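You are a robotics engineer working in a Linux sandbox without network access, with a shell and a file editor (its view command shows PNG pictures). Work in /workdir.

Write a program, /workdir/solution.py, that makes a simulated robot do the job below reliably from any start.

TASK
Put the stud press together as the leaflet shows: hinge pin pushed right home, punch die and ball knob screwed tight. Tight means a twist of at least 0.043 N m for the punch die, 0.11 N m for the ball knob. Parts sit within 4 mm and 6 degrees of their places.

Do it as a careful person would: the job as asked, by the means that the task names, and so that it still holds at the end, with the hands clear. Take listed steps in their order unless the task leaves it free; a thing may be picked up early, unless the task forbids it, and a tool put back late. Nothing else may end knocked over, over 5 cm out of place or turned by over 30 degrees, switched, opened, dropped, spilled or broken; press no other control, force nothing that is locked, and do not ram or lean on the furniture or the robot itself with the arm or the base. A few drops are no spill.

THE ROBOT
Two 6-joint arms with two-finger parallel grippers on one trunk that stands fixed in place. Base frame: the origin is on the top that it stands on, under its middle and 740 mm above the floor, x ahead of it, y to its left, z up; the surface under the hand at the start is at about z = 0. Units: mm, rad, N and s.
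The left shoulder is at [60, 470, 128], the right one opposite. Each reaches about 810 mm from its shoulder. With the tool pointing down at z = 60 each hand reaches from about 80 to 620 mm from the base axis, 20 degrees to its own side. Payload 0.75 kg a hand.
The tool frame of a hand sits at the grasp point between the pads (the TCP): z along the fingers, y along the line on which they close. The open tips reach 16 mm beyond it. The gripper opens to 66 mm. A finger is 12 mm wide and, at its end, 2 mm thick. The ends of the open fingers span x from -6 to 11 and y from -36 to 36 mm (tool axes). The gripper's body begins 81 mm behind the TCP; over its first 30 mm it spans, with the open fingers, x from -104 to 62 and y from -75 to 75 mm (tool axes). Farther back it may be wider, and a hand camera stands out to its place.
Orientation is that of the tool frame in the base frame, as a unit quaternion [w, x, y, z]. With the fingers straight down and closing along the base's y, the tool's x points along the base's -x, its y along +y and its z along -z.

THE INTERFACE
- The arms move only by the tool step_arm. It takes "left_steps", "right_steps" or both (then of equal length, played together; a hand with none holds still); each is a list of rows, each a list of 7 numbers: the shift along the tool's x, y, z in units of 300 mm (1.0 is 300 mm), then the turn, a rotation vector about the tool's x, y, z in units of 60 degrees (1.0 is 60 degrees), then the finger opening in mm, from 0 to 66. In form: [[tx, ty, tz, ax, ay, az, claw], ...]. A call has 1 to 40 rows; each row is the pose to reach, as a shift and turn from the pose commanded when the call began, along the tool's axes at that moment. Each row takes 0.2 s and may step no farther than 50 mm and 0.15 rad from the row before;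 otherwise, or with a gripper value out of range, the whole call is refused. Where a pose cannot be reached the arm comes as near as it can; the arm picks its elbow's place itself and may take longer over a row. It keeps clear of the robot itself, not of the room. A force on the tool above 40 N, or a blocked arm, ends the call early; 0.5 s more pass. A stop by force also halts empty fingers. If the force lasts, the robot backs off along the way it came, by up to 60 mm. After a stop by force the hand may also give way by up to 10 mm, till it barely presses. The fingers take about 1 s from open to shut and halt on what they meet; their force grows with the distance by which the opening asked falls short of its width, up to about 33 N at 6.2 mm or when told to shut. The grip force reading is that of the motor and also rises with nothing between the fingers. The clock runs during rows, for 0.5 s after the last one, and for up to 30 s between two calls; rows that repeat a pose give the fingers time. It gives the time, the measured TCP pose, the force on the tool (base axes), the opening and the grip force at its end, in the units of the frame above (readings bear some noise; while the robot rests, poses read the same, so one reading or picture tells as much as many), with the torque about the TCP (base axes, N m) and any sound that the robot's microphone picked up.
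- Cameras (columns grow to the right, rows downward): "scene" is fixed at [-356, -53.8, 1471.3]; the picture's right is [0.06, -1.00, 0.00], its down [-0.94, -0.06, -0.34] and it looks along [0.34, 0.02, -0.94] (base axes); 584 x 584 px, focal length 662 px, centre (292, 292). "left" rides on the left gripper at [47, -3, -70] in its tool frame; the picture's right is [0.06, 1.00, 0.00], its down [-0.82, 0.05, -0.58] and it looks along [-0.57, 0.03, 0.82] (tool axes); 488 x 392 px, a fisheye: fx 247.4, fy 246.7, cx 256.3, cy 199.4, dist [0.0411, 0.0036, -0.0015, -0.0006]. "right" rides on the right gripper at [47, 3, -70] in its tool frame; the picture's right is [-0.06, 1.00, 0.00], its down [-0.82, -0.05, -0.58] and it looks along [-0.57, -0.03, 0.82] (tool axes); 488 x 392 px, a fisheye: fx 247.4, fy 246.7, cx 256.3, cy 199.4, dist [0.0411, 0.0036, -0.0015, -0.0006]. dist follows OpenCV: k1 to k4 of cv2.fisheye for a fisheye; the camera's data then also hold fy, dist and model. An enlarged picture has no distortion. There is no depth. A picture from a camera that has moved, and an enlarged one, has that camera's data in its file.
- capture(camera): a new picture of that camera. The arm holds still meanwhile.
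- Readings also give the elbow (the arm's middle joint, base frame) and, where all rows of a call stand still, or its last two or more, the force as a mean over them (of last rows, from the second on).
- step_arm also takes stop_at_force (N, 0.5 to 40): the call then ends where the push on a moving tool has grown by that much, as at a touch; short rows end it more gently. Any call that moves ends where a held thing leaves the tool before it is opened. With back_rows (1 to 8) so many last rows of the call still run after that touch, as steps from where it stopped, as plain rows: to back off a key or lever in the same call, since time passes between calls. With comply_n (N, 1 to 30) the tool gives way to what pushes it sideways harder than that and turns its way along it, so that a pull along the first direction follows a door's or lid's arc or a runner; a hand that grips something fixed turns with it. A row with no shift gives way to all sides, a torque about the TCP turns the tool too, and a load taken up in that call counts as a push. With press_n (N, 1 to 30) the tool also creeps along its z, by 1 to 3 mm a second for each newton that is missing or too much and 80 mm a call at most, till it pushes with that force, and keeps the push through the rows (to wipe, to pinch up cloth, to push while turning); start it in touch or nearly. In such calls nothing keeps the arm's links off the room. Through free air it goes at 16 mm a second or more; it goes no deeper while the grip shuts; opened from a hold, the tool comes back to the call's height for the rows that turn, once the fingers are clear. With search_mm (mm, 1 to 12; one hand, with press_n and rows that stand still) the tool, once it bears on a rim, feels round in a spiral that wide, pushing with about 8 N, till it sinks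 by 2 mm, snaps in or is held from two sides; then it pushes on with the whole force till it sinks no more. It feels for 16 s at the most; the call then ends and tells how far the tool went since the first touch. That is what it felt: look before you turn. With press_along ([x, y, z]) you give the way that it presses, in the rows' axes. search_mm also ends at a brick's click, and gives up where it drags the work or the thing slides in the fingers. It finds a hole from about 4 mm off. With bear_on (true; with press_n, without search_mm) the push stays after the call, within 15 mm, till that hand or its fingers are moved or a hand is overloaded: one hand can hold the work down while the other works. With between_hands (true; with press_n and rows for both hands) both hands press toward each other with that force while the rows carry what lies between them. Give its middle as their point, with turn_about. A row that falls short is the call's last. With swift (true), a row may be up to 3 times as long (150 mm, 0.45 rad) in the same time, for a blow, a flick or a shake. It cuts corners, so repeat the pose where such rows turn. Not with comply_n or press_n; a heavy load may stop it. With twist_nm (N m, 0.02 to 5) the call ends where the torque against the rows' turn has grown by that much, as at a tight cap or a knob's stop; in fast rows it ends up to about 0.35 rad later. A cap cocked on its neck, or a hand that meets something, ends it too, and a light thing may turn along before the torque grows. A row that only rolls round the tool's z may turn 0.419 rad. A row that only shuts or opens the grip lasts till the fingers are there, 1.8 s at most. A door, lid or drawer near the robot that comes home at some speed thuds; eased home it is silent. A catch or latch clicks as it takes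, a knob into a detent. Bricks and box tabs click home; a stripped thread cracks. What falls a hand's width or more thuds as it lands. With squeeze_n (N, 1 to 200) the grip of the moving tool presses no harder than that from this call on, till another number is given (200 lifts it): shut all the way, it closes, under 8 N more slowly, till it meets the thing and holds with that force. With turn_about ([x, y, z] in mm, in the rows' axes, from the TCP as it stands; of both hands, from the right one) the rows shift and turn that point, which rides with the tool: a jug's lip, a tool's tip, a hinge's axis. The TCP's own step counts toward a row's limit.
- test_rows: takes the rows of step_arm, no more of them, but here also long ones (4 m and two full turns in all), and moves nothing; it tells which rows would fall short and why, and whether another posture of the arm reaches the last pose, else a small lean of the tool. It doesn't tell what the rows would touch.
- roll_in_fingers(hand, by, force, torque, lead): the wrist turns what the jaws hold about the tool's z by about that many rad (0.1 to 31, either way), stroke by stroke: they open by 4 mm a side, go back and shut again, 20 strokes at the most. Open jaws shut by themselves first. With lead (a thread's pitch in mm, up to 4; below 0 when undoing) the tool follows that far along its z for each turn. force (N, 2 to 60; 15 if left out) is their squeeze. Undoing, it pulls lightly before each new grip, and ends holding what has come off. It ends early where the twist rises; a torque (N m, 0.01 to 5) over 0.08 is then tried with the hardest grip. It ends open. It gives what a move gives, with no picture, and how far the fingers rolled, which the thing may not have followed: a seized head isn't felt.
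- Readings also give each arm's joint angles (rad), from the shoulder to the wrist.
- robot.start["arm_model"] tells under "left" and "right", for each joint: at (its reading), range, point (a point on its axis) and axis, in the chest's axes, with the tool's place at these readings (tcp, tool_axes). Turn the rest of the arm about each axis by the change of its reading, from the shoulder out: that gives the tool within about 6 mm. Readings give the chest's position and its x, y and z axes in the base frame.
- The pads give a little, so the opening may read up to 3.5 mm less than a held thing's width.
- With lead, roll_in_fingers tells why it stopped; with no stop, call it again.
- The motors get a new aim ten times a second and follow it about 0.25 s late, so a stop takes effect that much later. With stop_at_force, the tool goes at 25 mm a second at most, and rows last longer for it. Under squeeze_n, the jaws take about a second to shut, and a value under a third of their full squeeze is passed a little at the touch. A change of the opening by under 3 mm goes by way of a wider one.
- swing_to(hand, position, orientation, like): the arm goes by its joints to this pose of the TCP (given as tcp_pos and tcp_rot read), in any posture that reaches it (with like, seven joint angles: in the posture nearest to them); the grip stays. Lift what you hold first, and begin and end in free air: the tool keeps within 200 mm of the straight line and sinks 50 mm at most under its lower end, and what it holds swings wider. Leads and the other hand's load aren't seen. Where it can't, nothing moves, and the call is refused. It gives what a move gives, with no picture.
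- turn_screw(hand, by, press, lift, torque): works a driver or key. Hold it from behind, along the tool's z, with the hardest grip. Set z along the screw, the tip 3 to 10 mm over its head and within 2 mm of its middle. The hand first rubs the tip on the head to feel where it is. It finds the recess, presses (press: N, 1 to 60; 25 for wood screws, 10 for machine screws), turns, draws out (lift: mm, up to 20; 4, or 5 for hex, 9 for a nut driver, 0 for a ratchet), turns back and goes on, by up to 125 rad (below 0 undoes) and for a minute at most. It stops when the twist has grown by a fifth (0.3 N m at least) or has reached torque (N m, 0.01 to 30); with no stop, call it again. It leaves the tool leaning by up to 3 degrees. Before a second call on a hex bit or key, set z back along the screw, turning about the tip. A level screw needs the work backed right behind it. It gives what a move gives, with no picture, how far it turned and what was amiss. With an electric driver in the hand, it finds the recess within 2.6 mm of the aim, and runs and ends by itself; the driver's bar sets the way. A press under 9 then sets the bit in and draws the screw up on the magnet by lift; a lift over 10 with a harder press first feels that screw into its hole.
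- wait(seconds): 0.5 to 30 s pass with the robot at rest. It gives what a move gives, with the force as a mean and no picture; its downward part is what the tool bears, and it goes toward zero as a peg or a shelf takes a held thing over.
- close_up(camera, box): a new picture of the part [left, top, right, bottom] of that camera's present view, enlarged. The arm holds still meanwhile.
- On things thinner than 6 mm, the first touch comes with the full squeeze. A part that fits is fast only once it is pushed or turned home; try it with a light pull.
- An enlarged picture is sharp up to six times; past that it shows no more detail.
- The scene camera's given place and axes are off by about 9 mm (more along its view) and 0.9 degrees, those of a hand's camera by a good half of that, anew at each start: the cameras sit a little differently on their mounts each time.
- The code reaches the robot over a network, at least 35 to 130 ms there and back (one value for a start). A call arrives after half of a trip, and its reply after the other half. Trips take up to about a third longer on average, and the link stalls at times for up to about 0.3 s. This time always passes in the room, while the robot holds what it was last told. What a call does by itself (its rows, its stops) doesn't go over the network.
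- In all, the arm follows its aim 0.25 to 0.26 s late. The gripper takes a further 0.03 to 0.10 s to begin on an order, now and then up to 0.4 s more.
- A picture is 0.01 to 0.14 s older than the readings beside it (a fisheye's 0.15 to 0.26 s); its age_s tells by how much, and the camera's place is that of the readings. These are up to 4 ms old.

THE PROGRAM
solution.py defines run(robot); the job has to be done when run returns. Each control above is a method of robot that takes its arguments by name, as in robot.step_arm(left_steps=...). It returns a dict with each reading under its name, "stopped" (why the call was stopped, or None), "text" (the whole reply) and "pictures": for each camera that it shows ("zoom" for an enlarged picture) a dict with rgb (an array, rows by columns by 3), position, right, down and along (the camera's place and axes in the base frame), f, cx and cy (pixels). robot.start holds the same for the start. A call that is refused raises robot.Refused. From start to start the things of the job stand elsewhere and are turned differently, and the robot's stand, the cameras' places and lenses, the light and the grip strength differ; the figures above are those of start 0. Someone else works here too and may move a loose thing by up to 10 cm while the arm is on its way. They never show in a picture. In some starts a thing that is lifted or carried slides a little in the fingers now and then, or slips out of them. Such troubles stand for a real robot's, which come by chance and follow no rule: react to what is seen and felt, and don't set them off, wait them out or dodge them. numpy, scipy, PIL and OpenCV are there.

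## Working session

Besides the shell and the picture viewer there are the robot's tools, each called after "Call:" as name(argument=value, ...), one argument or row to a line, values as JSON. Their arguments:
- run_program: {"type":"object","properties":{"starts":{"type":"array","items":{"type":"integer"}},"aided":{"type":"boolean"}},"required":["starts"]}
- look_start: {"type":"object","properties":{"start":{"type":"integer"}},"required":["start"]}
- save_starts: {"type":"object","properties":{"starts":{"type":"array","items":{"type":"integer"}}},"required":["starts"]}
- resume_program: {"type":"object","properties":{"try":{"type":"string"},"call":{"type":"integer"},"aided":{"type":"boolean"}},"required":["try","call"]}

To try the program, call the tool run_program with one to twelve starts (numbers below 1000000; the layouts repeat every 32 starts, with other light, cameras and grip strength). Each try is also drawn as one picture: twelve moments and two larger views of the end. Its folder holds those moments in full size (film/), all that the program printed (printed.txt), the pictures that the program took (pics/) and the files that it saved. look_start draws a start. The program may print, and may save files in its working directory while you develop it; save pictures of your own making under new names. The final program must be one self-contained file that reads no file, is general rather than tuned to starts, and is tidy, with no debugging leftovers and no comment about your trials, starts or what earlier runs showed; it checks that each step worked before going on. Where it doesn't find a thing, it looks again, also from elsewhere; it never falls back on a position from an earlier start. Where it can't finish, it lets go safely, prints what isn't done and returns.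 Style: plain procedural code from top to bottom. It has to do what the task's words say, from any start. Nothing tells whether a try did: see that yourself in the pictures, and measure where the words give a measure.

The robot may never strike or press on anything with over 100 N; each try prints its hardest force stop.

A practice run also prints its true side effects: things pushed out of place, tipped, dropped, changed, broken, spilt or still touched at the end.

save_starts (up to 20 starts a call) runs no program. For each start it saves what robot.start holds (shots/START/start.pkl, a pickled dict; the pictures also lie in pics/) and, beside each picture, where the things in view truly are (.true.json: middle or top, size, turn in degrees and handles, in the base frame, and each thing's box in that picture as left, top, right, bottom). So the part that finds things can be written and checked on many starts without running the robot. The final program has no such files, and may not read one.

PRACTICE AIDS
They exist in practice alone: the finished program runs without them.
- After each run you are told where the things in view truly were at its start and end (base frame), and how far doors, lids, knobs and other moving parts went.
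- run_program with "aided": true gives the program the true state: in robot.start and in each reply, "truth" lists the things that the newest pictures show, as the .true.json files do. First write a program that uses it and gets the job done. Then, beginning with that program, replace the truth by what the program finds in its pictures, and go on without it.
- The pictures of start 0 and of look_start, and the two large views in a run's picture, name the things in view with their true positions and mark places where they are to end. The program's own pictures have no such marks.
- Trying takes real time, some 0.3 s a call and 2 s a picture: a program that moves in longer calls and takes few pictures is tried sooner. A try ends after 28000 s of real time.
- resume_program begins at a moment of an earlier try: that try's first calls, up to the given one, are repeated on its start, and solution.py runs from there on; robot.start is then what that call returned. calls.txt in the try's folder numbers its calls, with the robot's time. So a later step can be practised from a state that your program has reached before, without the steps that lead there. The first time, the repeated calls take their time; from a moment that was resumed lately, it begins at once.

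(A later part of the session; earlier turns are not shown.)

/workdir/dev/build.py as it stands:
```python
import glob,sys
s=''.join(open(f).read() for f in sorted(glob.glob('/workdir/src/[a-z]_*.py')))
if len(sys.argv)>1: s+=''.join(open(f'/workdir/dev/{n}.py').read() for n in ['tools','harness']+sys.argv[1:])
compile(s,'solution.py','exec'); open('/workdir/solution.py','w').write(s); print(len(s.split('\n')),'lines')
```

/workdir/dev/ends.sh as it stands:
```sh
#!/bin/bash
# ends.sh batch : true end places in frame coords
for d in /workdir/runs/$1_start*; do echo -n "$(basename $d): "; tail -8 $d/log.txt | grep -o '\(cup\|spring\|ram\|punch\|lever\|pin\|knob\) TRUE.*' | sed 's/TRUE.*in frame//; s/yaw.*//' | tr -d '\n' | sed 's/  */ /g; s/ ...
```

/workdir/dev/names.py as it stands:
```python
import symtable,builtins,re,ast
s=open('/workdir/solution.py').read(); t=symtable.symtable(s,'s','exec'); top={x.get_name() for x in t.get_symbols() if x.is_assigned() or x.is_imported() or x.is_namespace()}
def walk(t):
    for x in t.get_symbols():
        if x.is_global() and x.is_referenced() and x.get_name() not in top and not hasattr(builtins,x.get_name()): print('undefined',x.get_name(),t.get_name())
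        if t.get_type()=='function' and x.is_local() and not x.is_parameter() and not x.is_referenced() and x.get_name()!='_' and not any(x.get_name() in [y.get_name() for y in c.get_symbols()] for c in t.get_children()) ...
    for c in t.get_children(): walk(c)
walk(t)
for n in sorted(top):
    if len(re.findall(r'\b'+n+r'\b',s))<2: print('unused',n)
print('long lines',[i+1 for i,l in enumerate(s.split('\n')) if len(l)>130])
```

```bash
cd /workdir; cp -r src src_053; python3 dev/build.py all; python3 dev/names.py | head -30
```

```text
3027 lines
unused local R shape
unused local one shape
unused local other shape
unused local along find_edges
unused local marks paced
unused local doubt find_leaflet
unused local lookup plan_search
unused local tilts near_poses
unused local rolls near_poses
unused local long near_poses
unused local heights spot
unused local solids go_and_see
unused local stand set_frame
unused local anchors inspect
unused local doubt inspect
unused local shifts inspect
unused local sways inspect
unused local usual stations
unused local T restage
unused local tools fit_pin
unused local m draw
unused local r draw
unused campose
unused rect
unused sheet
unused st
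unused toview
long lines [2846, 2852, 2858, 2863, 2877, 2885, 2890, 2901, 2902, 2905, 2916, 2919, 2923, 2927, 2933, 2941, 2944, 2951, 2955, 2966, 2967, 2971, 2981, 2984, 3005, 3009, 3010, 3023]
```

Call:
run_program(
  starts=[16,17,18,19,20,21,22,23,24,25,26,27],
  aided=true,
)

```text
start 16: the program ran to its end; ended at 1130 s after 639 calls; force stops 0; side effects: none; picture: runs/053_start16/film.png
truly, at the start (base frame, mm): stud press frame middle [161.0, 30.0, 105.0], turned 90.0 degrees; cup die middle [143.0, 299.0, 46.0], turned -88.0 degrees; return spring middle [144.0, 229.0, 61.0], turned -88.0 degrees; ram middle [214.0, 450.0, 11.0], turned 63.0 degrees; press lever middle [150.0, -186.0, 23.0], turned -71.0 degrees; hinge pin middle [325.0, 187.0, 7.0], turned -176.0 degrees; punch die middle [72.0, 134.0, 15.0], turned 98.0 degrees; ball knob middle [38.0, -126.0, 22.0], turned -89.0 degrees; stud press leaflet middle [452.0, 16.0, 133.0], turned -88.0 degrees; lever tray middle [139.0, -180.0, 9.0], turned -89.0 degrees; die tray middle [158.0, 265.0, 29.0], turned -88.0 degrees
truly, at the end (base frame, mm): stud press frame middle [164.0, 24.0, 105.0], turned 41.0 degrees; cup die middle [187.0, -2.0, 35.0], turned 99.0 degrees; return spring middle [187.0, -3.0, 165.0], turned -84.0 degrees; ram middle [187.0, -2.0, 140.0], turned 30.0 degrees; press lever middle [150.0, -186.0, 23.0], turned -71.0 degrees; hinge pin middle [339.0, 196.0, 7.0], turned -157.0 degrees; punch die middle [187.0, 91.0, 7.0], turned -155.0 degrees; ball knob middle [38.0, -126.0, 22.0], turned -89.0 degrees; stud press leaflet middle [452.0, 16.0, 133.0], turned -88.0 degrees; die tray middle [155.0, 268.0, 29.0], turned -88.0 degrees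; lever tray middle [139.0, -180.0, 9.0], turned -89.0 degrees
Setback: the ram does not go in
Setback: the spring has left its place
Setback: the ram slipped out of the left hand
Setback: the ram does not sit right
Setback: the punch slipped out of the left hand
ABORT too many setbacks

start 17: the program ran to its end; ended at 1584 s after 687 calls; force stops 0; side effects: none; picture: runs/053_start17/film.png
truly, at the start (base frame, mm): stud press frame middle [237.0, -31.0, 105.0], turned -93.0 degrees; cup die middle [110.0, 272.0, 46.0], turned -85.0 degrees; return spring middle [116.0, 203.0, 61.0], turned -85.0 degrees; ram middle [242.0, 113.0, 48.0], turned -13.0 degrees; press lever middle [194.0, -226.0, 23.0], turned -72.0 degrees; hinge pin middle [320.0, 148.0, 7.0], turned 164.0 degrees; punch die middle [62.0, 39.0, 15.0], turned 74.0 degrees; ball knob middle [12.0, -150.0, 16.0], turned 130.0 degrees; stud press leaflet middle [460.0, 57.0, 133.0], turned -86.0 degrees; lever tray middle [182.0, -219.0, 9.0], turned -90.0 degrees; die tray middle [128.0, 239.0, 29.0], turned -85.0 degrees
truly, at the end (base frame, mm): stud press frame middle [194.0, -3.0, 105.0], turned 41.0 degrees; cup die middle [217.0, -30.0, 35.0], turned -82.0 degrees; return spring middle [217.0, -30.0, 165.0], turned 110.0 degrees; ram middle [216.0, -29.0, 140.0], turned -52.0 degrees; press lever middle [244.0, -61.0, 229.0], turned 41.0 degrees; hinge pin middle [186.0, 14.0, 199.0], turned 131.0 degrees; punch die middle [216.0, -29.0, 85.0], turned 45.0 degrees; ball knob middle [315.0, -141.0, 265.0], turned 127.0 degrees; die tray middle [127.0, 246.0, 29.0], turned -86.0 degrees; lever tray middle [182.0, -219.0, 9.0], turned -90.0 degrees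; stud press leaflet middle [460.0, 57.0, 133.0], turned -86.0 degrees
Setback: the fingers missed the punch
Setback: the fingers missed the punch
Setback: the fingers missed the punch
The stud press is put together.

start 18: the program ran to its end; ended at 2212 s after 990 calls; force stops 0; side effects: none; picture: runs/053_start18/film.png
truly, at the start (base frame, mm): stud press frame middle [219.0, 56.0, 105.0], turned -90.0 degrees; cup die middle [145.0, 308.0, 46.0], turned -96.0 degrees; return spring middle [138.0, 239.0, 61.0], turned -96.0 degrees; ram middle [71.0, 348.0, 54.0], turned 18.0 degrees; press lever middle [184.0, -159.0, 23.0], turned -74.0 degrees; hinge pin middle [281.0, 263.0, 7.0], turned -10.0 degrees; punch die middle [108.0, 154.0, 15.0], turned -28.0 degrees; ball knob middle [3.0, -95.0, 16.0], turned -71.0 degrees; die tray middle [157.0, 272.0, 29.0], turned -96.0 degrees; stud press leaflet middle [448.0, 86.0, 133.0], turned -89.0 degrees
truly, at the end (base frame, mm): stud press frame middle [179.0, -2.0, 105.0], turned 39.0 degrees; cup die middle [201.0, -29.0, 35.0], turned -89.0 degrees; return spring middle [201.0, -29.0, 165.0], turned -95.0 degrees; ram middle [201.0, -29.0, 140.0], turned 62.0 degrees; press lever middle [227.0, -62.0, 229.0], turned 39.0 degrees; hinge pin middle [172.0, 15.0, 199.0], turned 129.0 degrees; punch die middle [201.0, -29.0, 85.0], turned 64.0 degrees; ball knob middle [294.0, -145.0, 265.0], turned 43.0 degrees; die tray middle [158.0, 280.0, 29.0], turned -96.0 degrees; lever tray middle [161.0, -190.0, 9.0], turned -94.0 degrees; stud press leaflet middle [448.0, 86.0, 133.0], turned -89.0 degrees
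Setback: the punch does not sit right
Setback: the knob is not where it was
Setback: the knob does not sit right
The stud press is put together.

start 19: the program ran to its end; ended at 1345 s after 602 calls; force stops 0; side effects: none; picture: runs/053_start19/film.png
truly, at the start (base frame, mm): stud press frame middle [199.0, 8.0, 105.0], turned -86.0 degrees; cup die middle [156.0, 251.0, 46.0], turned -90.0 degrees; return spring middle [157.0, 181.0, 61.0], turned -90.0 degrees; ram middle [101.0, 267.0, 54.0], turned 28.0 degrees; press lever middle [197.0, -227.0, 23.0], turned -68.0 degrees; hinge pin middle [267.0, 82.0, 7.0], turned 67.0 degrees; punch die middle [87.0, 116.0, 15.0], turned -175.0 degrees; ball knob middle [-21.0, -234.0, 16.0], turned 163.0 degrees; stud press leaflet middle [461.0, 0.0, 133.0], turned -94.0 degrees; die tray middle [172.0, 216.0, 29.0], turned -90.0 degrees; lever tray middle [185.0, -221.0, 9.0], turned -85.0 degrees
truly, at the end (base frame, mm): stud press frame middle [176.0, -5.0, 105.0], turned 41.0 degrees; cup die middle [198.0, -32.0, 35.0], turned -82.0 degrees; return spring middle [199.0, -33.0, 165.0], turned 84.0 degrees; ram middle [198.0, -32.0, 140.0], turned -85.0 degrees; press lever middle [226.0, -63.0, 229.0], turned 41.0 degrees; hinge pin middle [168.0, 12.0, 199.0], turned 131.0 degrees; punch die middle [198.0, -32.0, 85.0], turned -85.0 degrees; ball knob middle [296.0, -144.0, 265.0], turned -142.0 degrees; die tray middle [171.0, 216.0, 29.0], turned -90.0 degrees; lever tray middle [185.0, -221.0, 9.0], turned -85.0 degrees
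The stud press is put together.

start 20: the program ran to its end; ended at 2825 s after 900 calls; force stops 1, the hardest at 40 N; side effects: none; picture: runs/053_start20/film.png
truly, at the start (base frame, mm): stud press frame middle [230.0, -9.0, 105.0], turned -106.0 degrees; cup die middle [150.0, 245.0, 46.0], turned -90.0 degrees; return spring middle [150.0, 175.0, 61.0], turned -90.0 degrees; ram middle [175.0, 400.0, 48.0], turned 117.0 degrees; press lever middle [173.0, -245.0, 23.0], turned -76.0 degrees; hinge pin middle [273.0, 179.0, 15.0], turned -108.0 degrees; punch die middle [19.0, 123.0, 15.0], turned -138.0 degrees; ball knob middle [-18.0, -203.0, 16.0], turned 11.0 degrees; stud press leaflet middle [450.0, -17.0, 133.0], turned -90.0 degrees; die tray middle [165.0, 210.0, 29.0], turned -90.0 degrees; lever tray middle [162.0, -238.0, 9.0], turned -93.0 degrees
truly, at the end (base frame, mm): stud press frame middle [183.0, 1.0, 105.0], turned 40.0 degrees; cup die middle [206.0, -26.0, 35.0], turned -71.0 degrees; return spring middle [205.0, -26.0, 165.0], turned -142.0 degrees; ram middle [583.0, 291.0, 11.0], turned -112.0 degrees; press lever middle [173.0, -245.0, 23.0], turned -76.0 degrees; hinge pin middle [273.0, 179.0, 16.0], turned -138.0 degrees; punch die middle [19.0, 123.0, 15.0], turned -138.0 degrees; ball knob middle [-18.0, -203.0, 16.0], turned 11.0 degrees; die tray middle [166.0, 215.0, 29.0], turned -91.0 degrees; stud press leaflet middle [450.0, -17.0, 133.0], turned -90.0 degrees; lever tray middle [162.0, -238.0, 9.0], turned -93.0 degrees
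Setback: the ram sticks
Setback: the spring has left its place
Setback: the ram slipped out of the left hand
Setback: not found: ram
Setback: the ram is not where it was
ABORT too many setbacks

start 21: the program ran to its end; ended at 1473 s after 673 calls; force stops 0; side effects: none; picture: runs/053_start21/film.png
truly, at the start (base frame, mm): stud press frame middle [200.0, -18.0, 105.0], turned -82.0 degrees; cup die middle [163.0, 259.0, 46.0], turned -96.0 degrees; return spring middle [156.0, 189.0, 61.0], turned -96.0 degrees; ram middle [130.0, 116.0, 48.0], turned 159.0 degrees; press lever middle [172.0, -264.0, 23.0], turned -70.0 degrees; hinge pin middle [261.0, 102.0, 7.0], turned 139.0 degrees; punch die middle [34.0, 91.0, 15.0], turned -109.0 degrees; ball knob middle [-1.0, -132.0, 16.0], turned -71.0 degrees; stud press leaflet middle [445.0, 73.0, 133.0], turned -87.0 degrees; die tray middle [174.0, 222.0, 29.0], turned -96.0 degrees; lever tray middle [160.0, -258.0, 9.0], turned -88.0 degrees
truly, at the end (base frame, mm): stud press frame middle [179.0, -4.0, 105.0], turned 41.0 degrees; cup die middle [202.0, -30.0, 35.0], turned 87.0 degrees; return spring middle [201.0, -31.0, 165.0], turned 93.0 degrees; ram middle [201.0, -30.0, 140.0], turned 166.0 degrees; press lever middle [230.0, -61.0, 229.0], turned 42.0 degrees; hinge pin middle [171.0, 13.0, 199.0], turned 131.0 degrees; punch die middle [201.0, -30.0, 85.0], turned -80.0 degrees; ball knob middle [302.0, -140.0, 265.0], turned -27.0 degrees; die tray middle [173.0, 224.0, 29.0], turned -96.0 degrees; lever tray middle [160.0, -258.0, 9.0], turned -88.0 degrees; stud press leaflet middle [445.0, 73.0, 133.0], turned -87.0 degrees
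Setback: the knob does not sit right
The stud press is put together.

start 22: the program ran to its end; ended at 1375 s after 614 calls; force stops 0; side effects: none; picture: runs/053_start22/film.png
truly, at the start (base frame, mm): stud press frame middle [190.0, 7.0, 105.0], turned -176.0 degrees; cup die middle [162.0, 251.0, 46.0], turned -92.0 degrees; return spring middle [159.0, 181.0, 61.0], turned -92.0 degrees; ram middle [185.0, 342.0, 48.0], turned -44.0 degrees; press lever middle [173.0, -245.0, 23.0], turned -80.0 degrees; hinge pin middle [229.0, 145.0, 13.0], turned 78.0 degrees; punch die middle [40.0, 287.0, 15.0], turned -83.0 degrees; ball knob middle [72.0, -168.0, 22.0], turned -98.0 degrees; die tray middle [175.0, 215.0, 29.0], turned -92.0 degrees; lever tray middle [163.0, -237.0, 9.0], turned -98.0 degrees; stud press leaflet middle [459.0, -9.0, 133.0], turned -99.0 degrees
truly, at the end (base frame, mm): stud press frame middle [179.0, -11.0, 105.0], turned 37.0 degrees; cup die middle [200.0, -39.0, 35.0], turned 84.0 degrees; return spring middle [200.0, -39.0, 165.0], turned 110.0 degrees; ram middle [200.0, -38.0, 140.0], turned 41.0 degrees; press lever middle [226.0, -71.0, 229.0], turned 38.0 degrees; hinge pin middle [172.0, 7.0, 199.0], turned 127.0 degrees; punch die middle [200.0, -38.0, 85.0], turned 83.0 degrees; ball knob middle [292.0, -155.0, 265.0], turned -26.0 degrees; die tray middle [173.0, 217.0, 29.0], turned -91.0 degrees; lever tray middle [163.0, -238.0, 9.0], turned -98.0 degrees; stud press leaflet middle [459.0, -9.0, 133.0], turned -99.0 degrees
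The stud press is put together.

start 23: the program ran to its end; ended at 1581 s after 663 calls; force stops 0; side effects: none; picture: runs/053_start23/film.png
truly, at the start (base frame, mm): stud press frame middle [178.0, -15.0, 105.0], turned -89.0 degrees; cup die middle [124.0, 282.0, 46.0], turned -83.0 degrees; return spring middle [133.0, 213.0, 61.0], turned -83.0 degrees; ram middle [286.0, 99.0, 48.0], turned -12.0 degrees; press lever middle [189.0, -228.0, 23.0], turned -74.0 degrees; hinge pin middle [276.0, 290.0, 11.0], turned -77.0 degrees; punch die middle [105.0, 98.0, 15.0], turned 20.0 degrees; ball knob middle [-9.0, -176.0, 16.0], turned 129.0 degrees; stud press leaflet middle [456.0, 55.0, 133.0], turned -86.0 degrees; die tray middle [143.0, 249.0, 29.0], turned -83.0 degrees; lever tray middle [178.0, -221.0, 9.0], turned -92.0 degrees
truly, at the end (base frame, mm): stud press frame middle [212.0, -16.0, 105.0], turned 38.0 degrees; cup die middle [234.0, -44.0, 35.0], turned 114.0 degrees; return spring middle [234.0, -44.0, 165.0], turned 128.0 degrees; ram middle [233.0, -44.0, 140.0], turned -65.0 degrees; press lever middle [259.0, -77.0, 229.0], turned 38.0 degrees; hinge pin middle [205.0, 1.0, 199.0], turned -52.0 degrees; punch die middle [233.0, -43.0, 85.0], turned 152.0 degrees; ball knob middle [325.0, -161.0, 265.0], turned -156.0 degrees; die tray middle [139.0, 253.0, 29.0], turned -82.0 degrees; lever tray middle [178.0, -221.0, 9.0], turned -92.0 degrees; stud press leaflet middle [456.0, 55.0, 133.0], turned -86.0 degrees
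Setback: the punch slipped out of the right hand
Setback: the punch slipped out of the left hand
The stud press is put together.

start 24: the program ran to its end; ended at 1332 s after 588 calls; force stops 0; side effects: none; picture: runs/053_start24/film.png
truly, at the start (base frame, mm): stud press frame middle [202.0, -4.0, 105.0], turned 101.0 degrees; cup die middle [150.0, 245.0, 46.0], turned -90.0 degrees; return spring middle [150.0, 175.0, 61.0], turned -90.0 degrees; ram middle [333.0, 398.0, 48.0], turned 85.0 degrees; press lever middle [200.0, -218.0, 23.0], turned -75.0 degrees; hinge pin middle [241.0, 99.0, 7.0], turned 79.0 degrees; punch die middle [95.0, 300.0, 15.0], turned -149.0 degrees; ball knob middle [-1.0, -90.0, 16.0], turned -71.0 degrees; stud press leaflet middle [451.0, -17.0, 133.0], turned -89.0 degrees; lever tray middle [189.0, -211.0, 9.0], turned -93.0 degrees; die tray middle [165.0, 210.0, 29.0], turned -90.0 degrees
truly, at the end (base frame, mm): stud press frame middle [180.0, -3.0, 105.0], turned 40.0 degrees; cup die middle [202.0, -30.0, 35.0], turned 126.0 degrees; return spring middle [203.0, -31.0, 165.0], turned 100.0 degrees; ram middle [202.0, -30.0, 140.0], turned -8.0 degrees; press lever middle [230.0, -62.0, 229.0], turned 40.0 degrees; hinge pin middle [173.0, 14.0, 199.0], turned 130.0 degrees; punch die middle [202.0, -30.0, 85.0], turned 13.0 degrees; ball knob middle [299.0, -143.0, 265.0], turned 69.0 degrees; die tray middle [164.0, 212.0, 29.0], turned -90.0 degrees; lever tray middle [189.0, -210.0, 9.0], turned -93.0 degrees; stud press leaflet middle [451.0, -17.0, 133.0], turned -89.0 degrees
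The stud press is put together.

start 25: the program ran to its end; ended at 1414 s after 637 calls; force stops 0; side effects: none; picture: runs/053_start25/film.png
truly, at the start (base frame, mm): stud press frame middle [212.0, 2.0, 105.0], turned -78.0 degrees; cup die middle [113.0, 251.0, 46.0], turned -94.0 degrees; return spring middle [108.0, 181.0, 61.0], turned -94.0 degrees; ram middle [195.0, 392.0, 48.0], turned -67.0 degrees; press lever middle [195.0, -216.0, 23.0], turned -75.0 degrees; hinge pin middle [312.0, 185.0, 7.0], turned 15.0 degrees; punch die middle [81.0, 258.0, 21.0], turned 58.0 degrees; ball knob middle [-7.0, -153.0, 16.0], turned -42.0 degrees; stud press leaflet middle [462.0, 58.0, 133.0], turned -85.0 degrees; die tray middle [126.0, 215.0, 29.0], turned -94.0 degrees; lever tray middle [184.0, -208.0, 9.0], turned -93.0 degrees
truly, at the end (base frame, mm): stud press frame middle [179.0, 9.0, 105.0], turned 41.0 degrees; cup die middle [202.0, -17.0, 35.0], turned -61.0 degrees; return spring middle [202.0, -18.0, 165.0], turned -6.0 degrees; ram middle [202.0, -17.0, 140.0], turned 73.0 degrees; press lever middle [230.0, -49.0, 229.0], turned 41.0 degrees; hinge pin middle [171.0, 26.0, 199.0], turned 131.0 degrees; punch die middle [202.0, -17.0, 85.0], turned -48.0 degrees; ball knob middle [300.0, -129.0, 265.0], turned 26.0 degrees; die tray middle [127.0, 218.0, 29.0], turned -95.0 degrees; lever tray middle [184.0, -208.0, 9.0], turned -93.0 degrees; stud press leaflet middle [462.0, 58.0, 133.0], turned -85.0 degrees
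The stud press is put together.

start 26: the program ran to its end; ended at 1443 s after 689 calls; force stops 0; side effects: none; picture: runs/053_start26/film.png
truly, at the start (base frame, mm): stud press frame middle [228.0, 8.0, 105.0], turned -83.0 degrees; cup die middle [155.0, 283.0, 46.0], turned -94.0 degrees; return spring middle [150.0, 213.0, 61.0], turned -94.0 degrees; ram middle [-4.0, 260.0, 48.0], turned 111.0 degrees; press lever middle [178.0, -280.0, 23.0], turned -66.0 degrees; hinge pin middle [219.0, 119.0, 7.0], turned -64.0 degrees; punch die middle [110.0, 247.0, 21.0], turned 176.0 degrees; ball knob middle [90.0, -66.0, 16.0], turned 161.0 degrees; stud press leaflet middle [450.0, 34.0, 133.0], turned -93.0 degrees; die tray middle [167.0, 247.0, 29.0], turned -94.0 degrees; lever tray middle [166.0, -275.0, 9.0], turned -83.0 degrees
truly, at the end (base frame, mm): stud press frame middle [204.0, -10.0, 105.0], turned 35.0 degrees; cup die middle [224.0, -39.0, 35.0], turned 91.0 degrees; return spring middle [224.0, -39.0, 165.0], turned -42.0 degrees; ram middle [224.0, -39.0, 140.0], turned -134.0 degrees; press lever middle [248.0, -73.0, 229.0], turned 35.0 degrees; hinge pin middle [198.0, 8.0, 199.0], turned 125.0 degrees; punch die middle [224.0, -39.0, 85.0], turned 140.0 degrees; ball knob middle [309.0, -161.0, 265.0], turned -137.0 degrees; die tray middle [164.0, 248.0, 29.0], turned -93.0 degrees; lever tray middle [166.0, -275.0, 9.0], turned -83.0 degrees; stud press leaflet middle [450.0, 34.0, 133.0], turned -93.0 degrees
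The stud press is put together.

start 27: the program ran to its end; ended at 1339 s after 594 calls; force stops 0; side effects: none; picture: runs/053_start27/film.png
truly, at the start (base frame, mm): stud press frame middle [215.0, 8.0, 105.0], turned -87.0 degrees; cup die middle [147.0, 244.0, 46.0], turned -89.0 degrees; return spring middle [149.0, 174.0, 61.0], turned -89.0 degrees; ram middle [292.0, 203.0, 48.0], turned -71.0 degrees; press lever middle [182.0, -260.0, 23.0], turned -82.0 degrees; hinge pin middle [274.0, 115.0, 7.0], turned 126.0 degrees; punch die middle [99.0, 141.0, 21.0], turned -64.0 degrees; ball knob middle [112.0, -88.0, 16.0], turned -171.0 degrees; stud press leaflet middle [443.0, 98.0, 133.0], turned -91.0 degrees; die tray middle [163.0, 209.0, 29.0], turned -89.0 degrees; lever tray middle [172.0, -252.0, 9.0], turned -100.0 degrees
truly, at the end (base frame, mm): stud press frame middle [175.0, 4.0, 105.0], turned 40.0 degrees; cup die middle [198.0, -23.0, 35.0], turned 98.0 degrees; return spring middle [198.0, -23.0, 165.0], turned 68.0 degrees; ram middle [198.0, -23.0, 140.0], turned -124.0 degrees; press lever middle [225.0, -55.0, 229.0], turned 41.0 degrees; hinge pin middle [167.0, 20.0, 199.0], turned 130.0 degrees; punch die middle [198.0, -23.0, 85.0], turned -110.0 degrees; ball knob middle [295.0, -136.0, 265.0], turned 38.0 degrees; lever tray middle [172.0, -252.0, 9.0], turned -100.0 degrees; die tray middle [160.0, 212.0, 29.0], turned -88.0 degrees; stud press leaflet middle [443.0, 98.0, 133.0], turned -91.0 degrees
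Setback: the lever slipped out of the right hand
The stud press is put together.
```

```bash
cd /workdir; dev/ends.sh 053 2>/dev/null | head -40; python3 dev/stat.py 053 | head -60; grep -n "SETBACK" runs/053_start16/log.txt runs/053_start20/log.txt
```

```text
053_start16: cup [-0.3,0.3,35.0] spring [0.5,-0.4,165.0] ram [-0.3,0.3,140.0] punch [-70.6,62.7,7.0] lever [114.3,-148.3,23.0] pin [-50.0,244.9,7.0] knob [-4.5,-193.5,22.0] 
053_start17: cup [0.5,-0.4,35.0] spring [0.5,-0.4,165.0] ram [-0.9,-0.5,140.0] punch [-0.9,-0.5,85.0] lever [41.6,-0.3,229.0] pin [-53.1,5.1,199.0] knob [148.5,0.8,265.0] 
053_start18: cup [-0.2,0.1,35.0] spring [-0.2,0.1,165.0] ram [-0.2,0.1,140.0] punch [-0.2,0.1,85.0] lever [41.8,-0.5,229.0] pin [-52.6,5.3,199.0] knob [148.5,-0.6,265.0] 
053_start19: cup [-0.2,-1.1,35.0] spring [1.2,-1.0,165.0] ram [-0.2,-1.1,140.0] punch [-0.2,-1.1,85.0] lever [41.6,-0.3,229.0] pin [-53.1,5.1,199.0] knob [148.6,-0.6,265.0] 
053_start20: cup [0.5,0.3,35.0] spring [-0.2,-0.5,165.0] ram [-0.0,492.8,11.0] punch [-233.9,-47.2,15.0] lever [147.0,-165.8,23.0] pin [-113.5,183.4,16.0] knob [-7.9,-285.1,16.0] 
053_start21: cup [-0.3,0.3,35.0] spring [-0.2,-1.1,165.0] ram [-0.9,-0.5,140.0] punch [-0.9,-0.5,85.0] lever [41.5,1.1,229.0] pin [-53.1,5.1,199.0] knob [148.3,3.6,265.0] 
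053_start22: cup [-0.0,-0.1,35.0] spring [-0.0,-0.1,165.0] ram [-0.8,0.5,140.0] punch [-0.8,0.5,85.0] lever [41.2,1.4,229.0] pin [-53.6,5.2,199.0] knob [148.0,3.6,265.0] 
053_start23: cup [0.6,0.1,35.0] spring [0.6,0.1,165.0] ram [-0.0,-0.7,140.0] punch [-0.8,-0.1,85.0] lever [42.0,-0.5,229.0] pin [-52.7,5.0,199.0] knob [148.8,-0.2,265.0] 
053_start24: cup [-0.2,-0.5,35.0] spring [1.2,-0.4,165.0] ram [-0.2,-0.5,140.0] punch [-0.2,-0.5,85.0] lever [42.3,0.4,229.0] pin [-52.5,5.6,199.0] knob [148.7,1.2,265.0] 
053_start25: cup [-0.3,0.3,35.0] spring [0.5,-0.4,165.0] ram [-0.3,0.3,140.0] punch [-0.3,0.3,85.0] lever [42.2,0.4,229.0] pin [-53.1,5.1,199.0] knob [148.5,0.8,265.0] 
053_start26: cup [0.2,-0.3,35.0] spring [0.2,-0.3,165.0] ram [0.2,-0.3,140.0] punch [0.2,-0.3,85.0] lever [41.8,-0.1,229.0] pin [-53.2,5.4,199.0] knob [148.9,-0.6,265.0] 
053_start27: cup [0.5,0.3,35.0] spring [0.5,0.3,165.0] ram [0.5,0.3,140.0] punch [0.5,0.3,85.0] lever [42.3,0.4,229.0] pin [-52.4,4.2,199.0] knob [149.4,1.9,265.0] 
16 S S [seen 256] T [fram 50] cu1 [cup 63] [spri 50] ra2 !! !! [spri 384] !! S ra3 ra1 !! [ram 178] Rpu !! S Rpu !!
17 S S [seen 251] D T T [fram 127] cu1 [cup 55] [spri 58] ra1 ra4 [ram 89] Rpu !! Rpu !! Rpu !! Rpu [punc 452] sl2 pi3 w o w w [leve 166] P [pin 39] h0.4 kn3 [knob 276] P
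18 S S [seen 154] D T T T D [fram 198] cu1 [cup 59] [spri 60] ra2 ra3 [ram 101] Rpu S !! Rpu [punc 725] S Rpi sl1 pi6 w o w o w o w w [leve 313] P [pin 50] Rkn !! Rkn h0.1 kn3 !! [knob 452] P
19 S S [seen 152] D D T T [fram 143] cu2 [cup 63] [spri 63] ra1 ra1 [ram 81] Rpu [punc 315] sl2 pi1 w w [leve 157] P [pin 38] h0.2 kn3 [knob 274] P
20 S S [seen 164] D T T [fram 117] cu1 [cup 53] [spri 65] ra6 ra12 !! !! S [spri 435] !! S !! S Rra !! S !!
21 S S [seen 196] T D D T [fram 130] cu1 [cup 64] [spri 52] ra2 ra1 [ram 70] Rpu [punc 296] Rpi sl1 pi2 w w w [leve 202] P [pin 39] h0.0 kn2 !! [knob 328] P
22 S S [seen 168] T T [fram 79] cu1 [cup 66] [spri 55] ra2 ra3 [ram 93] Rpu [punc 289] Rpi sl1 pi2 w w o w w [leve 219] P [pin 33] h0.3 kn3 [knob 284] P
23 S S [seen 181] D T T [fram 122] cu1 [cup 60] [spri 70] ra2 ra1 [ram 81] Rpu !! S !! S Rpu ROOM Rpu [punc 460] Rpi sl1 pi2 w w [leve 198] P [pin 41] h0.6 kn3 [knob 277] P
24 S S [seen 184] D T [fram 77] cu1 [cup 57] [spri 64] ra3 ra1 [ram 95] Rpu [punc 249] sl1 pi1 w w w [leve 162] P [pin 34] Rkn h0.3 kn3 [knob 315] P
25 S S [seen 243] D T T [fram 117] cu1 [cup 55] [spri 51] ra2 ra1 [ram 78] Rpu [punc 253] sl4 pi1 w w w [leve 207] P [pin 32] h0.9 kn4 [knob 286] P
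26 S S [seen 195] D Rpi T T [fram 156] cu2 [cup 70] [spri 56] ra1 ra1 [ram 75] Rpu [punc 247] sl1 pi16 w o w w [leve 274] P [pin 37] h0.7 kn3 [knob 276] P
27 S S [seen 175] Rkn D T T [fram 153] cu1 [cup 58] [spri 52] ra2 ra1 [ram 79] Rpu [punc 254] !! S sl1 pi2 w w [leve 214] P [pin 30] h8.7 kn2 [knob 261] P
runs/053_start16/log.txt:297:[388 662s]   !!! SETBACK the ram does not go in whole>fit_ram>thread_in>_sb
runs/053_start16/log.txt:318:[417 718s]   !!! SETBACK the spring has left its place whole>fit_ram>thread_in>line_up>follow_spring>_sb
runs/053_start16/log.txt:361:[479 821s]  !!! SETBACK the ram slipped out of the left hand whole>fit_ram>fetch>lift>slide>drive>send>_sb
runs/053_start16/log.txt:438:[558 964s]  !!! SETBACK the ram does not sit right whole>fit_ram>confirm>_sb
runs/053_start16/log.txt:472:[609 1063s]   !!! SETBACK the punch slipped out of the left hand whole>fit_punch>bring>go_to_best>drive>send>_sb
runs/053_start16/log.txt:497:[638 1130s]    !!! SETBACK the punch slipped out of the left hand whole>fit_punch>fetch>stage>restage>put_down>go_to_best>drive>send>_sb
runs/053_start20/log.txt:273:[370 622s]  !!! SETBACK the ram sticks whole>fit_ram>feed>_sb
runs/053_start20/log.txt:295:[398 688s]   !!! SETBACK the spring has left its place whole>fit_ram>thread_in>line_up>follow_spring>_sb
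runs/053_start20/log.txt:372:[478 860s]   !!! SETBACK the ram slipped out of the left hand whole>fit_ram>bring>go_to_best>drive>send>_sb
runs/053_start20/log.txt:471:[632 1604s]   !!! SETBACK not found: ram whole>locate>seek>_sb
runs/053_start20/log.txt:552:[751 2148s]    !!! SETBACK the ram is not where it was whole>fit_ram>fetch>stage>restage>take>last_look>_sb
runs/053_start20/log.txt:640:[899 2824s]   !!! SETBACK not found: ram whole>locate>seek>_sb
```

```bash
cd /workdir; cat src/l_steps.py
```

```text
# ---------------------------------------------------------------- putting the parts in

# Where a tip is tried, in turn, round the spot at which the hole seems to be: along the fingers, and across them.
DITHER = [(0, 0), (0, 0), (1, 0), (-1, 0), (0, 0.7), (0, -0.7), (2, 0), (-2, 0), (1, 1), (-1, -1), (1, -1), (-1, 1)]
PIN_DITHER = [(0, 0), (2, 0), (-2, 0), (0, 0), (3.6, 0), (-3.6, 0), (1, 1), (-1, -1), (1, -1), (-1, 1),
              (2.6, 1), (-2.6, -1), (2.6, -1), (-2.6, 1), (0, 0)]

# The sides, in the frame's axes, from which the knob is watched onto its stud.
KNOB_SIDES = unit([(-0.2, 0.95, 0.25), (-0.5, 0.1, 0.85)])


def tool_for(hand, place, gap=0.0):
    """The tool pose that has the held round part at its place, drawn back along its axis by the gap."""
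    T = aimed(place[:3, 2], held_pose(hand)[:3, 0], place[:3, 3])
    return T @ shift(0, 0, gap) @ inv(arms[hand].grip)


def gap_left(hand):
    """How far the held part still has to go."""
    return off_place(arms[hand].held, held_pose(hand))[1]


def bring(hand, gap):
    """Carries the held part to a gap before its place, spun so that the hand has room for the rest of the way.

    With the knob, the wrist arrives wound back, ready to screw.
    """
    arm = arms[hand]
    tools, cost = rate_place(hand, arm.held, arm.grip, arm.width, (gap, *PARTS[arm.held].gaps))
    if arm.held == "knob":
        cost += 5 * np.abs(rough_joints(hand, tools[:, 0])[:, 5] + 2.4)
    arm.way_out = tools[go_to_best(hand, tools[:, 0], cost), 0]


def hover(hand, place, gap, within=0.5):
    """Holds the round part a gap before its place, right on the axis."""
    settle(hand, tool_for(hand, place, gap), within, 5, 1 - 0.7 * np.abs(place[:3, 2]), arms[hand].grip)


def post_watch(hand, mouth, elevations):
    """Puts the other hand's camera where it sees the held part go in at the mouth, across this hand's line of sight."""
    points = mouth + np.outer([2, 6, 12, 20], place_of(arms[hand].held)[:3, 2])
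    go_and_see(other(hand), points, (130, 190), elevations, [arms[hand].held], [dict(hand=hand, q=arms[hand].q)], 80)


def watch_knob(side):
    """Puts the left hand's camera where it sees the stud from this side."""
    points = apply(place_of("knob"), np.outer([-30, -12, -4, 4, 12], EZ))
    go_and_see("left", points, (140, 200), (5, 70), ["knob", "lever"], side=world["frame"][:3, :3] @ side)


def pictures_of(hand, sight):
    """Enlarged pictures of the ball `sight`, from the cameras that show best how the held part goes in."""
    if arms[hand].held != "knob":
        return [zoom(side, *sight) for side in ([hand] if arms[hand].held == "pin" else HANDS)]
    first = zoom("left", *sight)
    watch_knob(KNOB_SIDES[np.argmin(KNOB_SIDES @ ((camera_pose(first)[:3, 3] - sight[0]) @ world["frame"][:3, :3]))])
    return [first, zoom("left", *sight)]


def line_up(hand, gap, sight):
    """Holds the round part a gap before its place, as the cameras see it. Returns the place to aim at.

    While the ram is above the spring, it is aimed at the spring's middle.
    """
    arm = arms[hand]
    for _ in range(3):
        views = pictures_of(hand, sight)
        anchors, place = gauge(hand, views), place_of(arm.held)
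        if arm.held == "ram" and gap > 85:
            place[:2, 3] = follow_spring(views, anchors)
        miss = offset(held_pose(hand), tool_for(hand, place, gap) @ arm.grip)
        hover(hand, place, gap)
        if norm(np.cross(miss[:3], place[:3, 2])) < 2.5 and norm(miss[3:]) < 0.04:
            break
    return place


def follow_spring(views, anchors):
    """Where the spring's middle stands now."""
    doubt = np.diag([3, 3, 0.3, 0.003, 0.003, 0.01]) ** 2
    world["spring"], share = home_in("spring", views, [world["spring"]], grid(5, 0.8), doubt, *anchors)
    if share < 0.3 or off_place("spring", world["spring"])[0] > 7:
        forget("spring")
        raise Setback("the spring has left its place")
    return world["spring"][:2, 3]


def gap_seen(hand, sight):
    """How far the held part still has to go, as the cameras see it, where the thing that it goes on may give way."""
    arm = arms[hand]
    grips = arm.grip, arm.sure_grip
    gauge(hand, pictures_of(hand, sight))
    gap = gap_left(hand)
    arm.grip, arm.sure_grip = grips
    return gap


def probe(hand, place, mouth, depths):
    """Pushes the held part's tip in by each of the depths in turn. Tells whether it followed."""
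    for depth in depths:
        slide(hand, tool_for(hand, place, mouth - depth), 2)
        if gap_left(hand) > mouth - 2.2 - (depth - depths[0]):
            return False
    return True


def thread_in(hand, mouth, depths, sight):
    """Gets the held part's tip into the hole that it meets at the gap `mouth`, trying until it goes in."""
    name = arms[hand].held
    for x, y in PIN_DITHER if name == "pin" else DITHER:
        place = line_up(hand, mouth + 4, sight)
        if x or y:
            sideways = aimed(place[:3, 2], tool_pose(hand)[:3, 2])[:3, :2]
            place = moved(place, *sideways @ (x, y))
            hover(hand, place, mouth + 4)
        if probe(hand, place, mouth, depths) and (name != "knob" or gap_seen(hand, sight) < mouth - 1.8):
            return
        slide(hand, moved(tool_pose(hand), *(mouth + 5 - gap_left(hand)) * place[:3, 2]), 2.5, lean=True)
    raise Setback(f"the {name} does not go in")


def feed(hand, gaps):
    """Moves the held part on along its axis, and makes sure that it follows."""
    for gap in gaps:
        slide(hand, tool_for(hand, place_of(arms[hand].held), gap), 2.5)
        if gap_left(hand) > gap + 5:
            raise Setback(f"the {arms[hand].held} sticks")


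def confirm(name, short=2.5):
    """Looks whether a part that was let go sits at its place."""
    locate(name)
    if not in_place(name, short):
        raise Setback(f"the {name} does not sit right")


def free_roll(hand):
    """How far the wrist can roll on before its range ends or the hand would meet the leaflet."""
    arm = arms[hand]
    angles = np.linspace(min(1.0, 2.7 - arm.q[5]), 2.7 - arm.q[5], 40)
    gaps = clearance(hand, arm.q + np.outer(angles, np.eye(6)[5]), placed(MODELS["leaflet"]["solids"], world["leaflet"]))
    return angles[np.argmax(np.append(gaps[1:] < 4, True))]


def screw_home(hand, start, squeeze, twist, lead, plenty):
    """Turns what is between the fingers clockwise, stroke by stroke from the tool pose `start`, until it is tight.

    It is tight when it has twice met the twist at once, or when it has been given more turn (`plenty`, in rad)
    than its thread can take and drags between the pads. The hand follows by `lead` mm a turn.
    """
    arm, firm, drags = arms[hand], 0, []
    holding, arm.held, arm.way_out = arm.held, None, back(start, 40)
    for _ in range(60):
        if not holding:
            roll(hand, rough_joints(hand, start)[5] - arm.q[5])
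            settle(hand, start, 1.0, 3)
            set_fingers(hand, 0, lean=True, squeeze_n=squeeze)
        if arm.gap < arm.wide - 24:
            raise Setback("there is nothing to turn between the fingers")
        before, holding = arm.q[5], False
        met = "torque" in (roll(hand, free_roll(hand), 0.1, twist_nm=twist)["stopped"] or "")
        turned = arm.q[5] - before
        drags.append(abs(arm.torque @ tool_pose(hand)[:3, 2]))
        open_up(hand)
        firm, plenty = (firm + (turned < 0.9)) * met, plenty - turned
        if firm >= 2 or plenty < (0 if np.mean(drags[-3:]) > np.mean(drags[:3]) + 0.055 else -20):
            return
        start = back(start, -lead * turned / (2 * np.pi))
    raise Setback("the thread does not come tight")


def fit_cup():
    hand, mouth = fetch("cup"), apply(world["frame"], ANVIL_TOP * EZ)
    bring(hand, 24)
    post_watch(hand, mouth, (5, 35))
    thread_in(hand, 15, [6], (mouth + 8 * EZ, 38))
    feed(hand, (4, -0.5))
    let_go(hand)
    confirm("cup")


def fit_spring():
    hand, mouth = fetch("spring"), place_of("spring")[:3, 3]
    bring(hand, 18)
    post_watch(hand, mouth, (35, 55))
    line_up(hand, 6, (mouth + 12 * EZ, 40))
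    slide(hand, tool_for(hand, place_of("spring"), -1.5), 2.5)
    let_go(hand)
    confirm("spring")


def fit_ram():
    hand, seat = fetch("ram"), place_of("spring")[:3, 3]
    bring(hand, 108)
    post_watch(hand, seat + 30 * EZ, (28, 48))
    thread_in(hand, 87.7, [4.5, 9], (seat + 44 * EZ, 50))
    slide(hand, moved(tool_pose(hand), z=68 - gap_left(hand)), 2)
    slide(hand, tool_for(hand, place_of("ram"), 64), 2)
    thread_in(hand, 57.7, [4.5, 9], (seat + 20 * EZ, 50))
    feed(hand, (40, 28, 15, 1))
    let_go(hand)
    note_frame(world["frame"])
    confirm("ram")


def ram_lift(hand):
    """How far the ram stands above its place, as the hand over it sees it."""
    T = place_of("ram")
    view = zoom(hand, apply(T, (0, 0, 80)), 45)
    doubt = np.diag([0.5, 0.5, 4, 0.004, 0.004, 0.03]) ** 2
    seen, _ = home_in("ram", [view], [T], np.outer(np.arange(-2, 13, 0.8), EZ), doubt, *anchored([view], "frame"))
    return seen[2, 3] - T[2, 3]


def fit_punch():
    """One hand holds the punch die up into the ram; the other turns the ram down onto it."""
    place, engaged = place_of("punch"), in_place("punch", 6)
    if engaged:
        hand = PARTS["punch"].hand
        take(hand, "punch", *stage("punch"))
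    else:
        hand = fetch("punch")
        bring(hand, 16)
        post_watch(hand, place[:3, 3] - 8.5 * EZ, (5, 35))
        line_up(hand, 13, (place[:3, 3] - 14 * EZ, 38))
    turner = other(hand)
    tools = world["ram"] @ SPINS @ back(across(92, 0), 6)
    leaning = turn(unit(np.cross(tools[0, :3, 3] - SHOULDER[turner], EZ)), 10 * DEG)
    leaning = pose(leaning[:3, :3] @ tools[:, :3, :3], tools[:, :3, 3])
    cost = rate_poses(turner, approach(leaning), surroundings(turner, ["ram"]), 40, want=8, need=0.5)
    best = np.argmin(cost + np.abs(rough_joints(turner, tools)[:, 5]))
    tool = last_look(turner, "ram", leaning[best], 40)[1] @ inv(world["ram"]) @ tools[best]
    if not engaged:
        slide(hand, tool_for(hand, place, 4), 2)
        hover(hand, place, 4)
        for radius in (1.2, 2, 2.8, 3.6, None):
            if ram_lift(turner) < 2.5:
                break
            if radius is None:
                raise Setback("the punch does not go in")
            circle(hand, tool_for(hand, place, 4), EZ, radius)
    slide(hand, moved(tool_pose(hand), z=gap_left(hand) + 1), 2)
    arms[turner].wide, arms[turner].way_out = 40, tool_pose(turner)
    reach_in(turner, moved(tool, z=2))
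    arms[hand].held, arms[hand].way_out = None, back(tool_pose(hand), 40)
    world["punch"] = place
    start = moved(tool, z=2) @ turn(EZ, -2.6 - arms[turner].q[5])
    screw_home(turner, start, 200, 0.12, 0, 30)
    withdraw(turner)
    let_go(hand)
    park(turner)
    refind_frame(hand, world["frame"])
    confirm("punch", 1.2)


def watch_lever(side, elevations):
    """A picture from the left hand, from this side, of the held lever's eye and of the hinge."""
    hinge = apply(world["frame"], HINGE)
    if side is not None:
        points = apply(world["frame"], HINGE + [[0, 0, 15], [0, 0, 25], [20, 0, 25], [-14, 0, 8]])
        go_and_see("left", points, (140, 200), elevations, ["lever"], side=world["frame"][:3, :3] @ side)
    return zoom("left", [hinge + 10 * EZ, apply(held_pose("right"), (85, 0, 0))], 30)


def slot_lever(hand, place):
    """Gets the held lever's eye down between the cheeks, dipping it by a turn of the wrist."""
    arm = arms[hand]
    bring(hand, 50)
    slide(hand, moved(place, z=28) @ inv(arm.grip), 8)
    settle(hand, moved(place, z=27) @ inv(arm.grip), 1.5, 3, pivot=arm.grip)
    for count, aside in enumerate((0, 0, 0.4, 0, -0.4, 0.8, 0, -0.8, 1.2, 0, -1.2, 0.4)):
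        sides = [(None, None)] if count % 3 else [(EY, (5, 35)), ((-0.8, 0, 0.6), (20, 60))]
        gauge(hand, [watch_lever(*side) for side in sides])
        above = moved(place @ shift(0, 0, aside), z=27) @ inv(arm.grip)
        settle(hand, above, 0.3, 6, 0.15 + 0.85 * np.abs(place[:3, 2]), arm.grip)
        tool = tool_pose(hand)
        dip = -12.5 / np.cross(tool[:3, 2], (held_pose(hand) - tool)[:3, 3])[2]
        roll(hand, dip, 0.03)
        if held_pose(hand)[2, 3] < place[2, 3] + 18.5 and abs(arm.torque @ tool[:3, 2]) < 0.3:
            slide(hand, moved(place, z=1) @ inv(arm.grip), 2, pivot=arm.grip)
            if gap_left(hand) < 6:
                return
            slide(hand, above, 3, lean=True, pivot=arm.grip)
        else:
            roll(hand, -dip, 0.05)
    raise Setback("the lever does not go between the cheeks")


def work_pin_in(hand):
    """Pushes the held pin on, too lightly to tip the frame, and twists it to and fro so that it does not bind."""
    place, beat, goal = place_of("pin"), np.arange(1, 33), arms[hand].goal
    twists = place @ turn(EZ, 0.14 * np.sin(beat * np.pi / 4)) @ inv(place)
    aims = [pushing(hand, tool, -4 * place[:3, 2], tool[:3, 3]) for tool in twists @ tool_for(hand, place, gap_left(hand) - 2)]
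    drive(hand, goal + (aims - goal) * np.minimum(beat / 4, 1)[:, None], lean=True)


def run_pin_through(holder, pinner, place):
    """Works the pin through the lever's eye and the far cheek. Where it stalls, the eye is led round in a circle."""
    for radius in (1.5, 1.5, 1.5, 2.5, 2.5, 3.5, 3.5, 4.5, 2.5, 2.5):
        gap = gap_left(pinner)
        if gap > 5:
            work_pin_in(pinner)
        if gap < 12:
            return
        if gap_left(pinner) > gap - 2:
            circle(holder, place @ inv(arms[holder].grip), place[:3, 2], radius)
    raise Setback("the pin does not go through the lever")


def fit_lever():
    """One hand holds the lever between the cheeks; the other runs the hinge pin through them."""
    locate("pin")
    pin_tool, pin_grasp = stage("pin")
    holder, pinner = fetch("lever"), PARTS["pin"].hand
    place, hinge = place_of("lever") @ turn(EZ, 2 * DEG), apply(world["frame"], HINGE)
    slot_lever(holder, place)
    take(pinner, "pin", pin_tool, pin_grasp)
    lift(pinner)
    for side in (EY, None, None):
        gauge(holder, [watch_lever(side, (0, 25))])
        miss = norm((held_pose(holder) - place)[:3, 3] @ place[:3, :2])
        settle(holder, place @ inv(arms[holder].grip), 0.6, 5, pivot=arms[holder].grip)
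        if miss < 1.5:
            break
    bring(pinner, 55)
    thread_in(pinner, 38.6, [9], (hinge + np.outer([-8, 78], place_of("pin")[:3, 2]), 20))
    run_pin_through(holder, pinner, place)
    let_go(pinner)
    let_go(holder)
    confirm("lever")


def fit_pin():
    """Pushes the hinge pin right home with the shut fingertips."""
    hand, place = PARTS["pin"].hand, place_of("pin")
    for push in (8, 10, 12):
        if not in_place("pin", 26):
            break
        tools = (place @ shift(0, 0, 56.2) @ SPINS[:, None] @ across(0, [0, 15, -15]) @ shift(0, 0, -16)).reshape(-1, 4, 4)
        ways = np.stack([moved(tools, *gap * place[:3, 2]) for gap in (35, 0)], 1)
        cost = rate_poses(hand, ways, surroundings(hand, ["pin"]), 0, want=10, need=0)
        arms[hand].way_out, tool = ways[go_to_best(hand, ways[:, 0], cost, opening=0)]
        near = moved(tool, *(off_place("pin", world["pin"])[1] + 6) * place[:3, 2])
        slide(hand, near, 6)
        settle(hand, near, 1.0, 3)
        slide(hand, moved(tool, *-push * place[:3, 2]), 2)
        withdraw(hand)
        world["pin"] = place
        locate("pin")
        if in_place("pin", 1.0):
            return
    raise Setback("the pin is not home")


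def show_hole(hand):
    """Shows the held knob to the other hand's camera and notes where its hole is. Tells how far that is off the tool's axis."""
    arm, watcher = arms[hand], other(hand)
    poses = aimed(unit((0.2, 1, 0.35)), -EZ, (300, -130, 340)) @ SPINS
    go_to_best(hand, poses, rate_poses(hand, poses[:, None], surroundings(hand), load=load_of(hand)))
    T = held_pose(hand)
    go_and_see(watcher, [T[:3, 3] + 16 * tool_pose(hand)[:3, 2]], (130, 170), (5, 40), ["knob"], side=tool_pose(hand)[:3, 2])
    view = zoom(watcher, T[:3, 3], 32)
    shifts = grid(10, 1, facing(camera_pose(view), T[:3, 3]))
    seen, _ = home_in("knob", [view], [T], shifts, np.diag([4, 4, 4, 0.002, 0.002, 0.002]) ** 2, slack=0.1)
    hole = find_hole(view, seen[:3, 3], tool_pose(hand)[:3, 1])
    hole = tool_pose(hand)[:3, 1] if hole is None else hole
    arm.grip = arm.sure_grip = inv(tool_pose(hand)) @ aimed(-hole, T[:3, 0], T[:3, 3])
    return angle_between(hole, tool_pose(hand)[:3, 2])


def knob_stroke(hand, point):
    """The tool pose, at this point and along the stud, from which a long stroke starts with the fingers level."""
    tools = aimed(-place_of("knob")[:3, 2], np.array([EZ, -EZ]), point)
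    wrist = rough_joints(hand, tools)[:, 5]
    return tools[np.argmin(np.where(wrist > -2.9, wrist, np.inf))]


def reach_for_knob(hand):
    """Puts the open fingers round the knob on its stud. Returns the tool pose."""
    park(other(hand))
    tool, _ = last_look(hand, "knob", knob_stroke(hand, apply(world["knob"], 3 * EZ)), 46)
    arms[hand].wide, arms[hand].way_out = 46, back(tool, 45)
    reach_in(hand, tool)
    return tool


def swing_straight(hand):
    """Swings the lever by its knob, about the hinge, into the frame's middle plane."""
    hinge = world["frame"] @ shift(*HINGE)
    swing = hinge @ turn(EZ, -azimuth((inv(hinge) @ place_of("knob"))[:3, 3])) @ inv(hinge)
    slide(hand, swing @ tool_pose(hand, arms[hand].goal), 1.5, lean=True, rest=1)
    note_frame(world["frame"])


def fit_knob():
    hand = PARTS["knob"].hand
    if in_place("knob", 10):
        start = reach_for_knob(hand)
    else:
        fetch("knob")
        if show_hole(hand) > 9 * DEG:
            raise Setback("the knob's hole points aside")
        bring(hand, 40)
        slide(hand, tool_for(hand, place_of("knob"), 21), 5)
        watch_knob(KNOB_SIDES[0])
        thread_in(hand, 11.3, [8], (apply(place_of("knob"), -2 * EZ), 45))
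        swing_straight(hand)
        arms[hand].wide, world["knob"] = 46, place_of("knob")
        start = knob_stroke(hand, tool_for(hand, world["knob"], 6.5)[:3, 3])
    screw_home(hand, start, PARTS["knob"].squeeze, 0.14, 1.0, 56)
    withdraw(hand)
    confirm("knob", 3)


def lever_sway(hand):
    """Notes how the lever stands, and tells how far its knob is beside the frame's middle plane."""
    place = place_of("lever")
    park(other(hand))
    views, axes = two_views(hand, "lever", place, 25, (30, 80)), np.kron(np.eye(2), place[:3, :3])
    doubt = axes @ np.diag([0.5, 0.5, 0.5, 0.005, 0.03, 0.002]) ** 2 @ axes.T
    T, share = home_in("lever", views, place @ SWAYS, grid(4, 1.3, place, range(-3, 4)), doubt, *anchored(views, "frame", 0.01))
    if share < 0.4:
        raise Setback("the lever cannot be made out")
    world["lever"] = T
    world["knob"] = place_of("knob")
    return abs((inv(world["frame"]) @ world["knob"])[1, 3])


def straighten_lever():
    """Sees to it that the lever is left in the middle of its play."""
    hand = PARTS["knob"].hand
    for limit in (2, 2.2, 2.5, 3):
        if lever_sway(hand) < limit:
            return
        reach_for_knob(hand)
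        set_fingers(hand, 0, squeeze_n=PARTS["knob"].squeeze)
        swing_straight(hand)
        let_go(hand)
    raise Setback("the lever does not stand straight")


# ---------------------------------------------------------------- the job

STEPS = {"cup": fit_cup, "spring": fit_spring, "ram": fit_ram, "punch": fit_punch, "lever": fit_lever, "pin": fit_pin,
         "knob": fit_knob}
SIDES = {"left": (["die tray", "cup", "spring", "ram", "punch", "pin"], (150, 230, 0)),
         "right": (["lever tray", "lever", "knob"], (130, -210, 0))}


def look_round():
    """Finds the frame, learns the arms' errors from it, and finds all the other things."""
    if "leaflet" not in world:
        park("right")
        find_frame("left")
        for hand in HANDS:
            study_frame(hand, 6)
            park(hand)
        find_leaflet()
    for hand, (names, centre) in SIDES.items():
        names = [name for name in names if name not in world and (name not in mislaid or "tray" in name)]
        if names:
            seek(hand, names, np.array(centre))


def assemble():
    """Does whatever is left of the job."""
    look_round()
    if not mounted:
        set_frame()
    for name, step in STEPS.items():
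        if name not in mounted:
            locate(name)
            if name in ("punch", "pin", "knob") or not in_place(name):
                step()
            mounted.append(name)
            note_frame(world["frame"])
    straighten_lever()
    # Screwing the knob on works the pin loose.
    mounted.remove("pin")
    locate("pin")
    fit_pin()
    mounted.append("pin")


def run(robot):
    link.robot = robot
    take_readings(robot.start)
    for hand in HANDS:
        as_view(hand, robot.start["pictures"][hand])
    finish(robot)


def finish(robot):
    for attempt in range(16):
        try:
            if attempt:
                clear_hands()
                if "leaflet" in world:
                    refind_frame("left", world["frame"])
            assemble()
            clear_hands()
            print("The stud press is put together.")
            return
        except (Setback, robot.Refused) as trouble:
            print("Setback:", trouble)
    try:
        clear_hands()
    except (Setback, robot.Refused) as trouble:
        print("Setback:", trouble)
    print("Not done:", ", ".join(name for name in STEPS if name not in mounted) or "the last checks")
```

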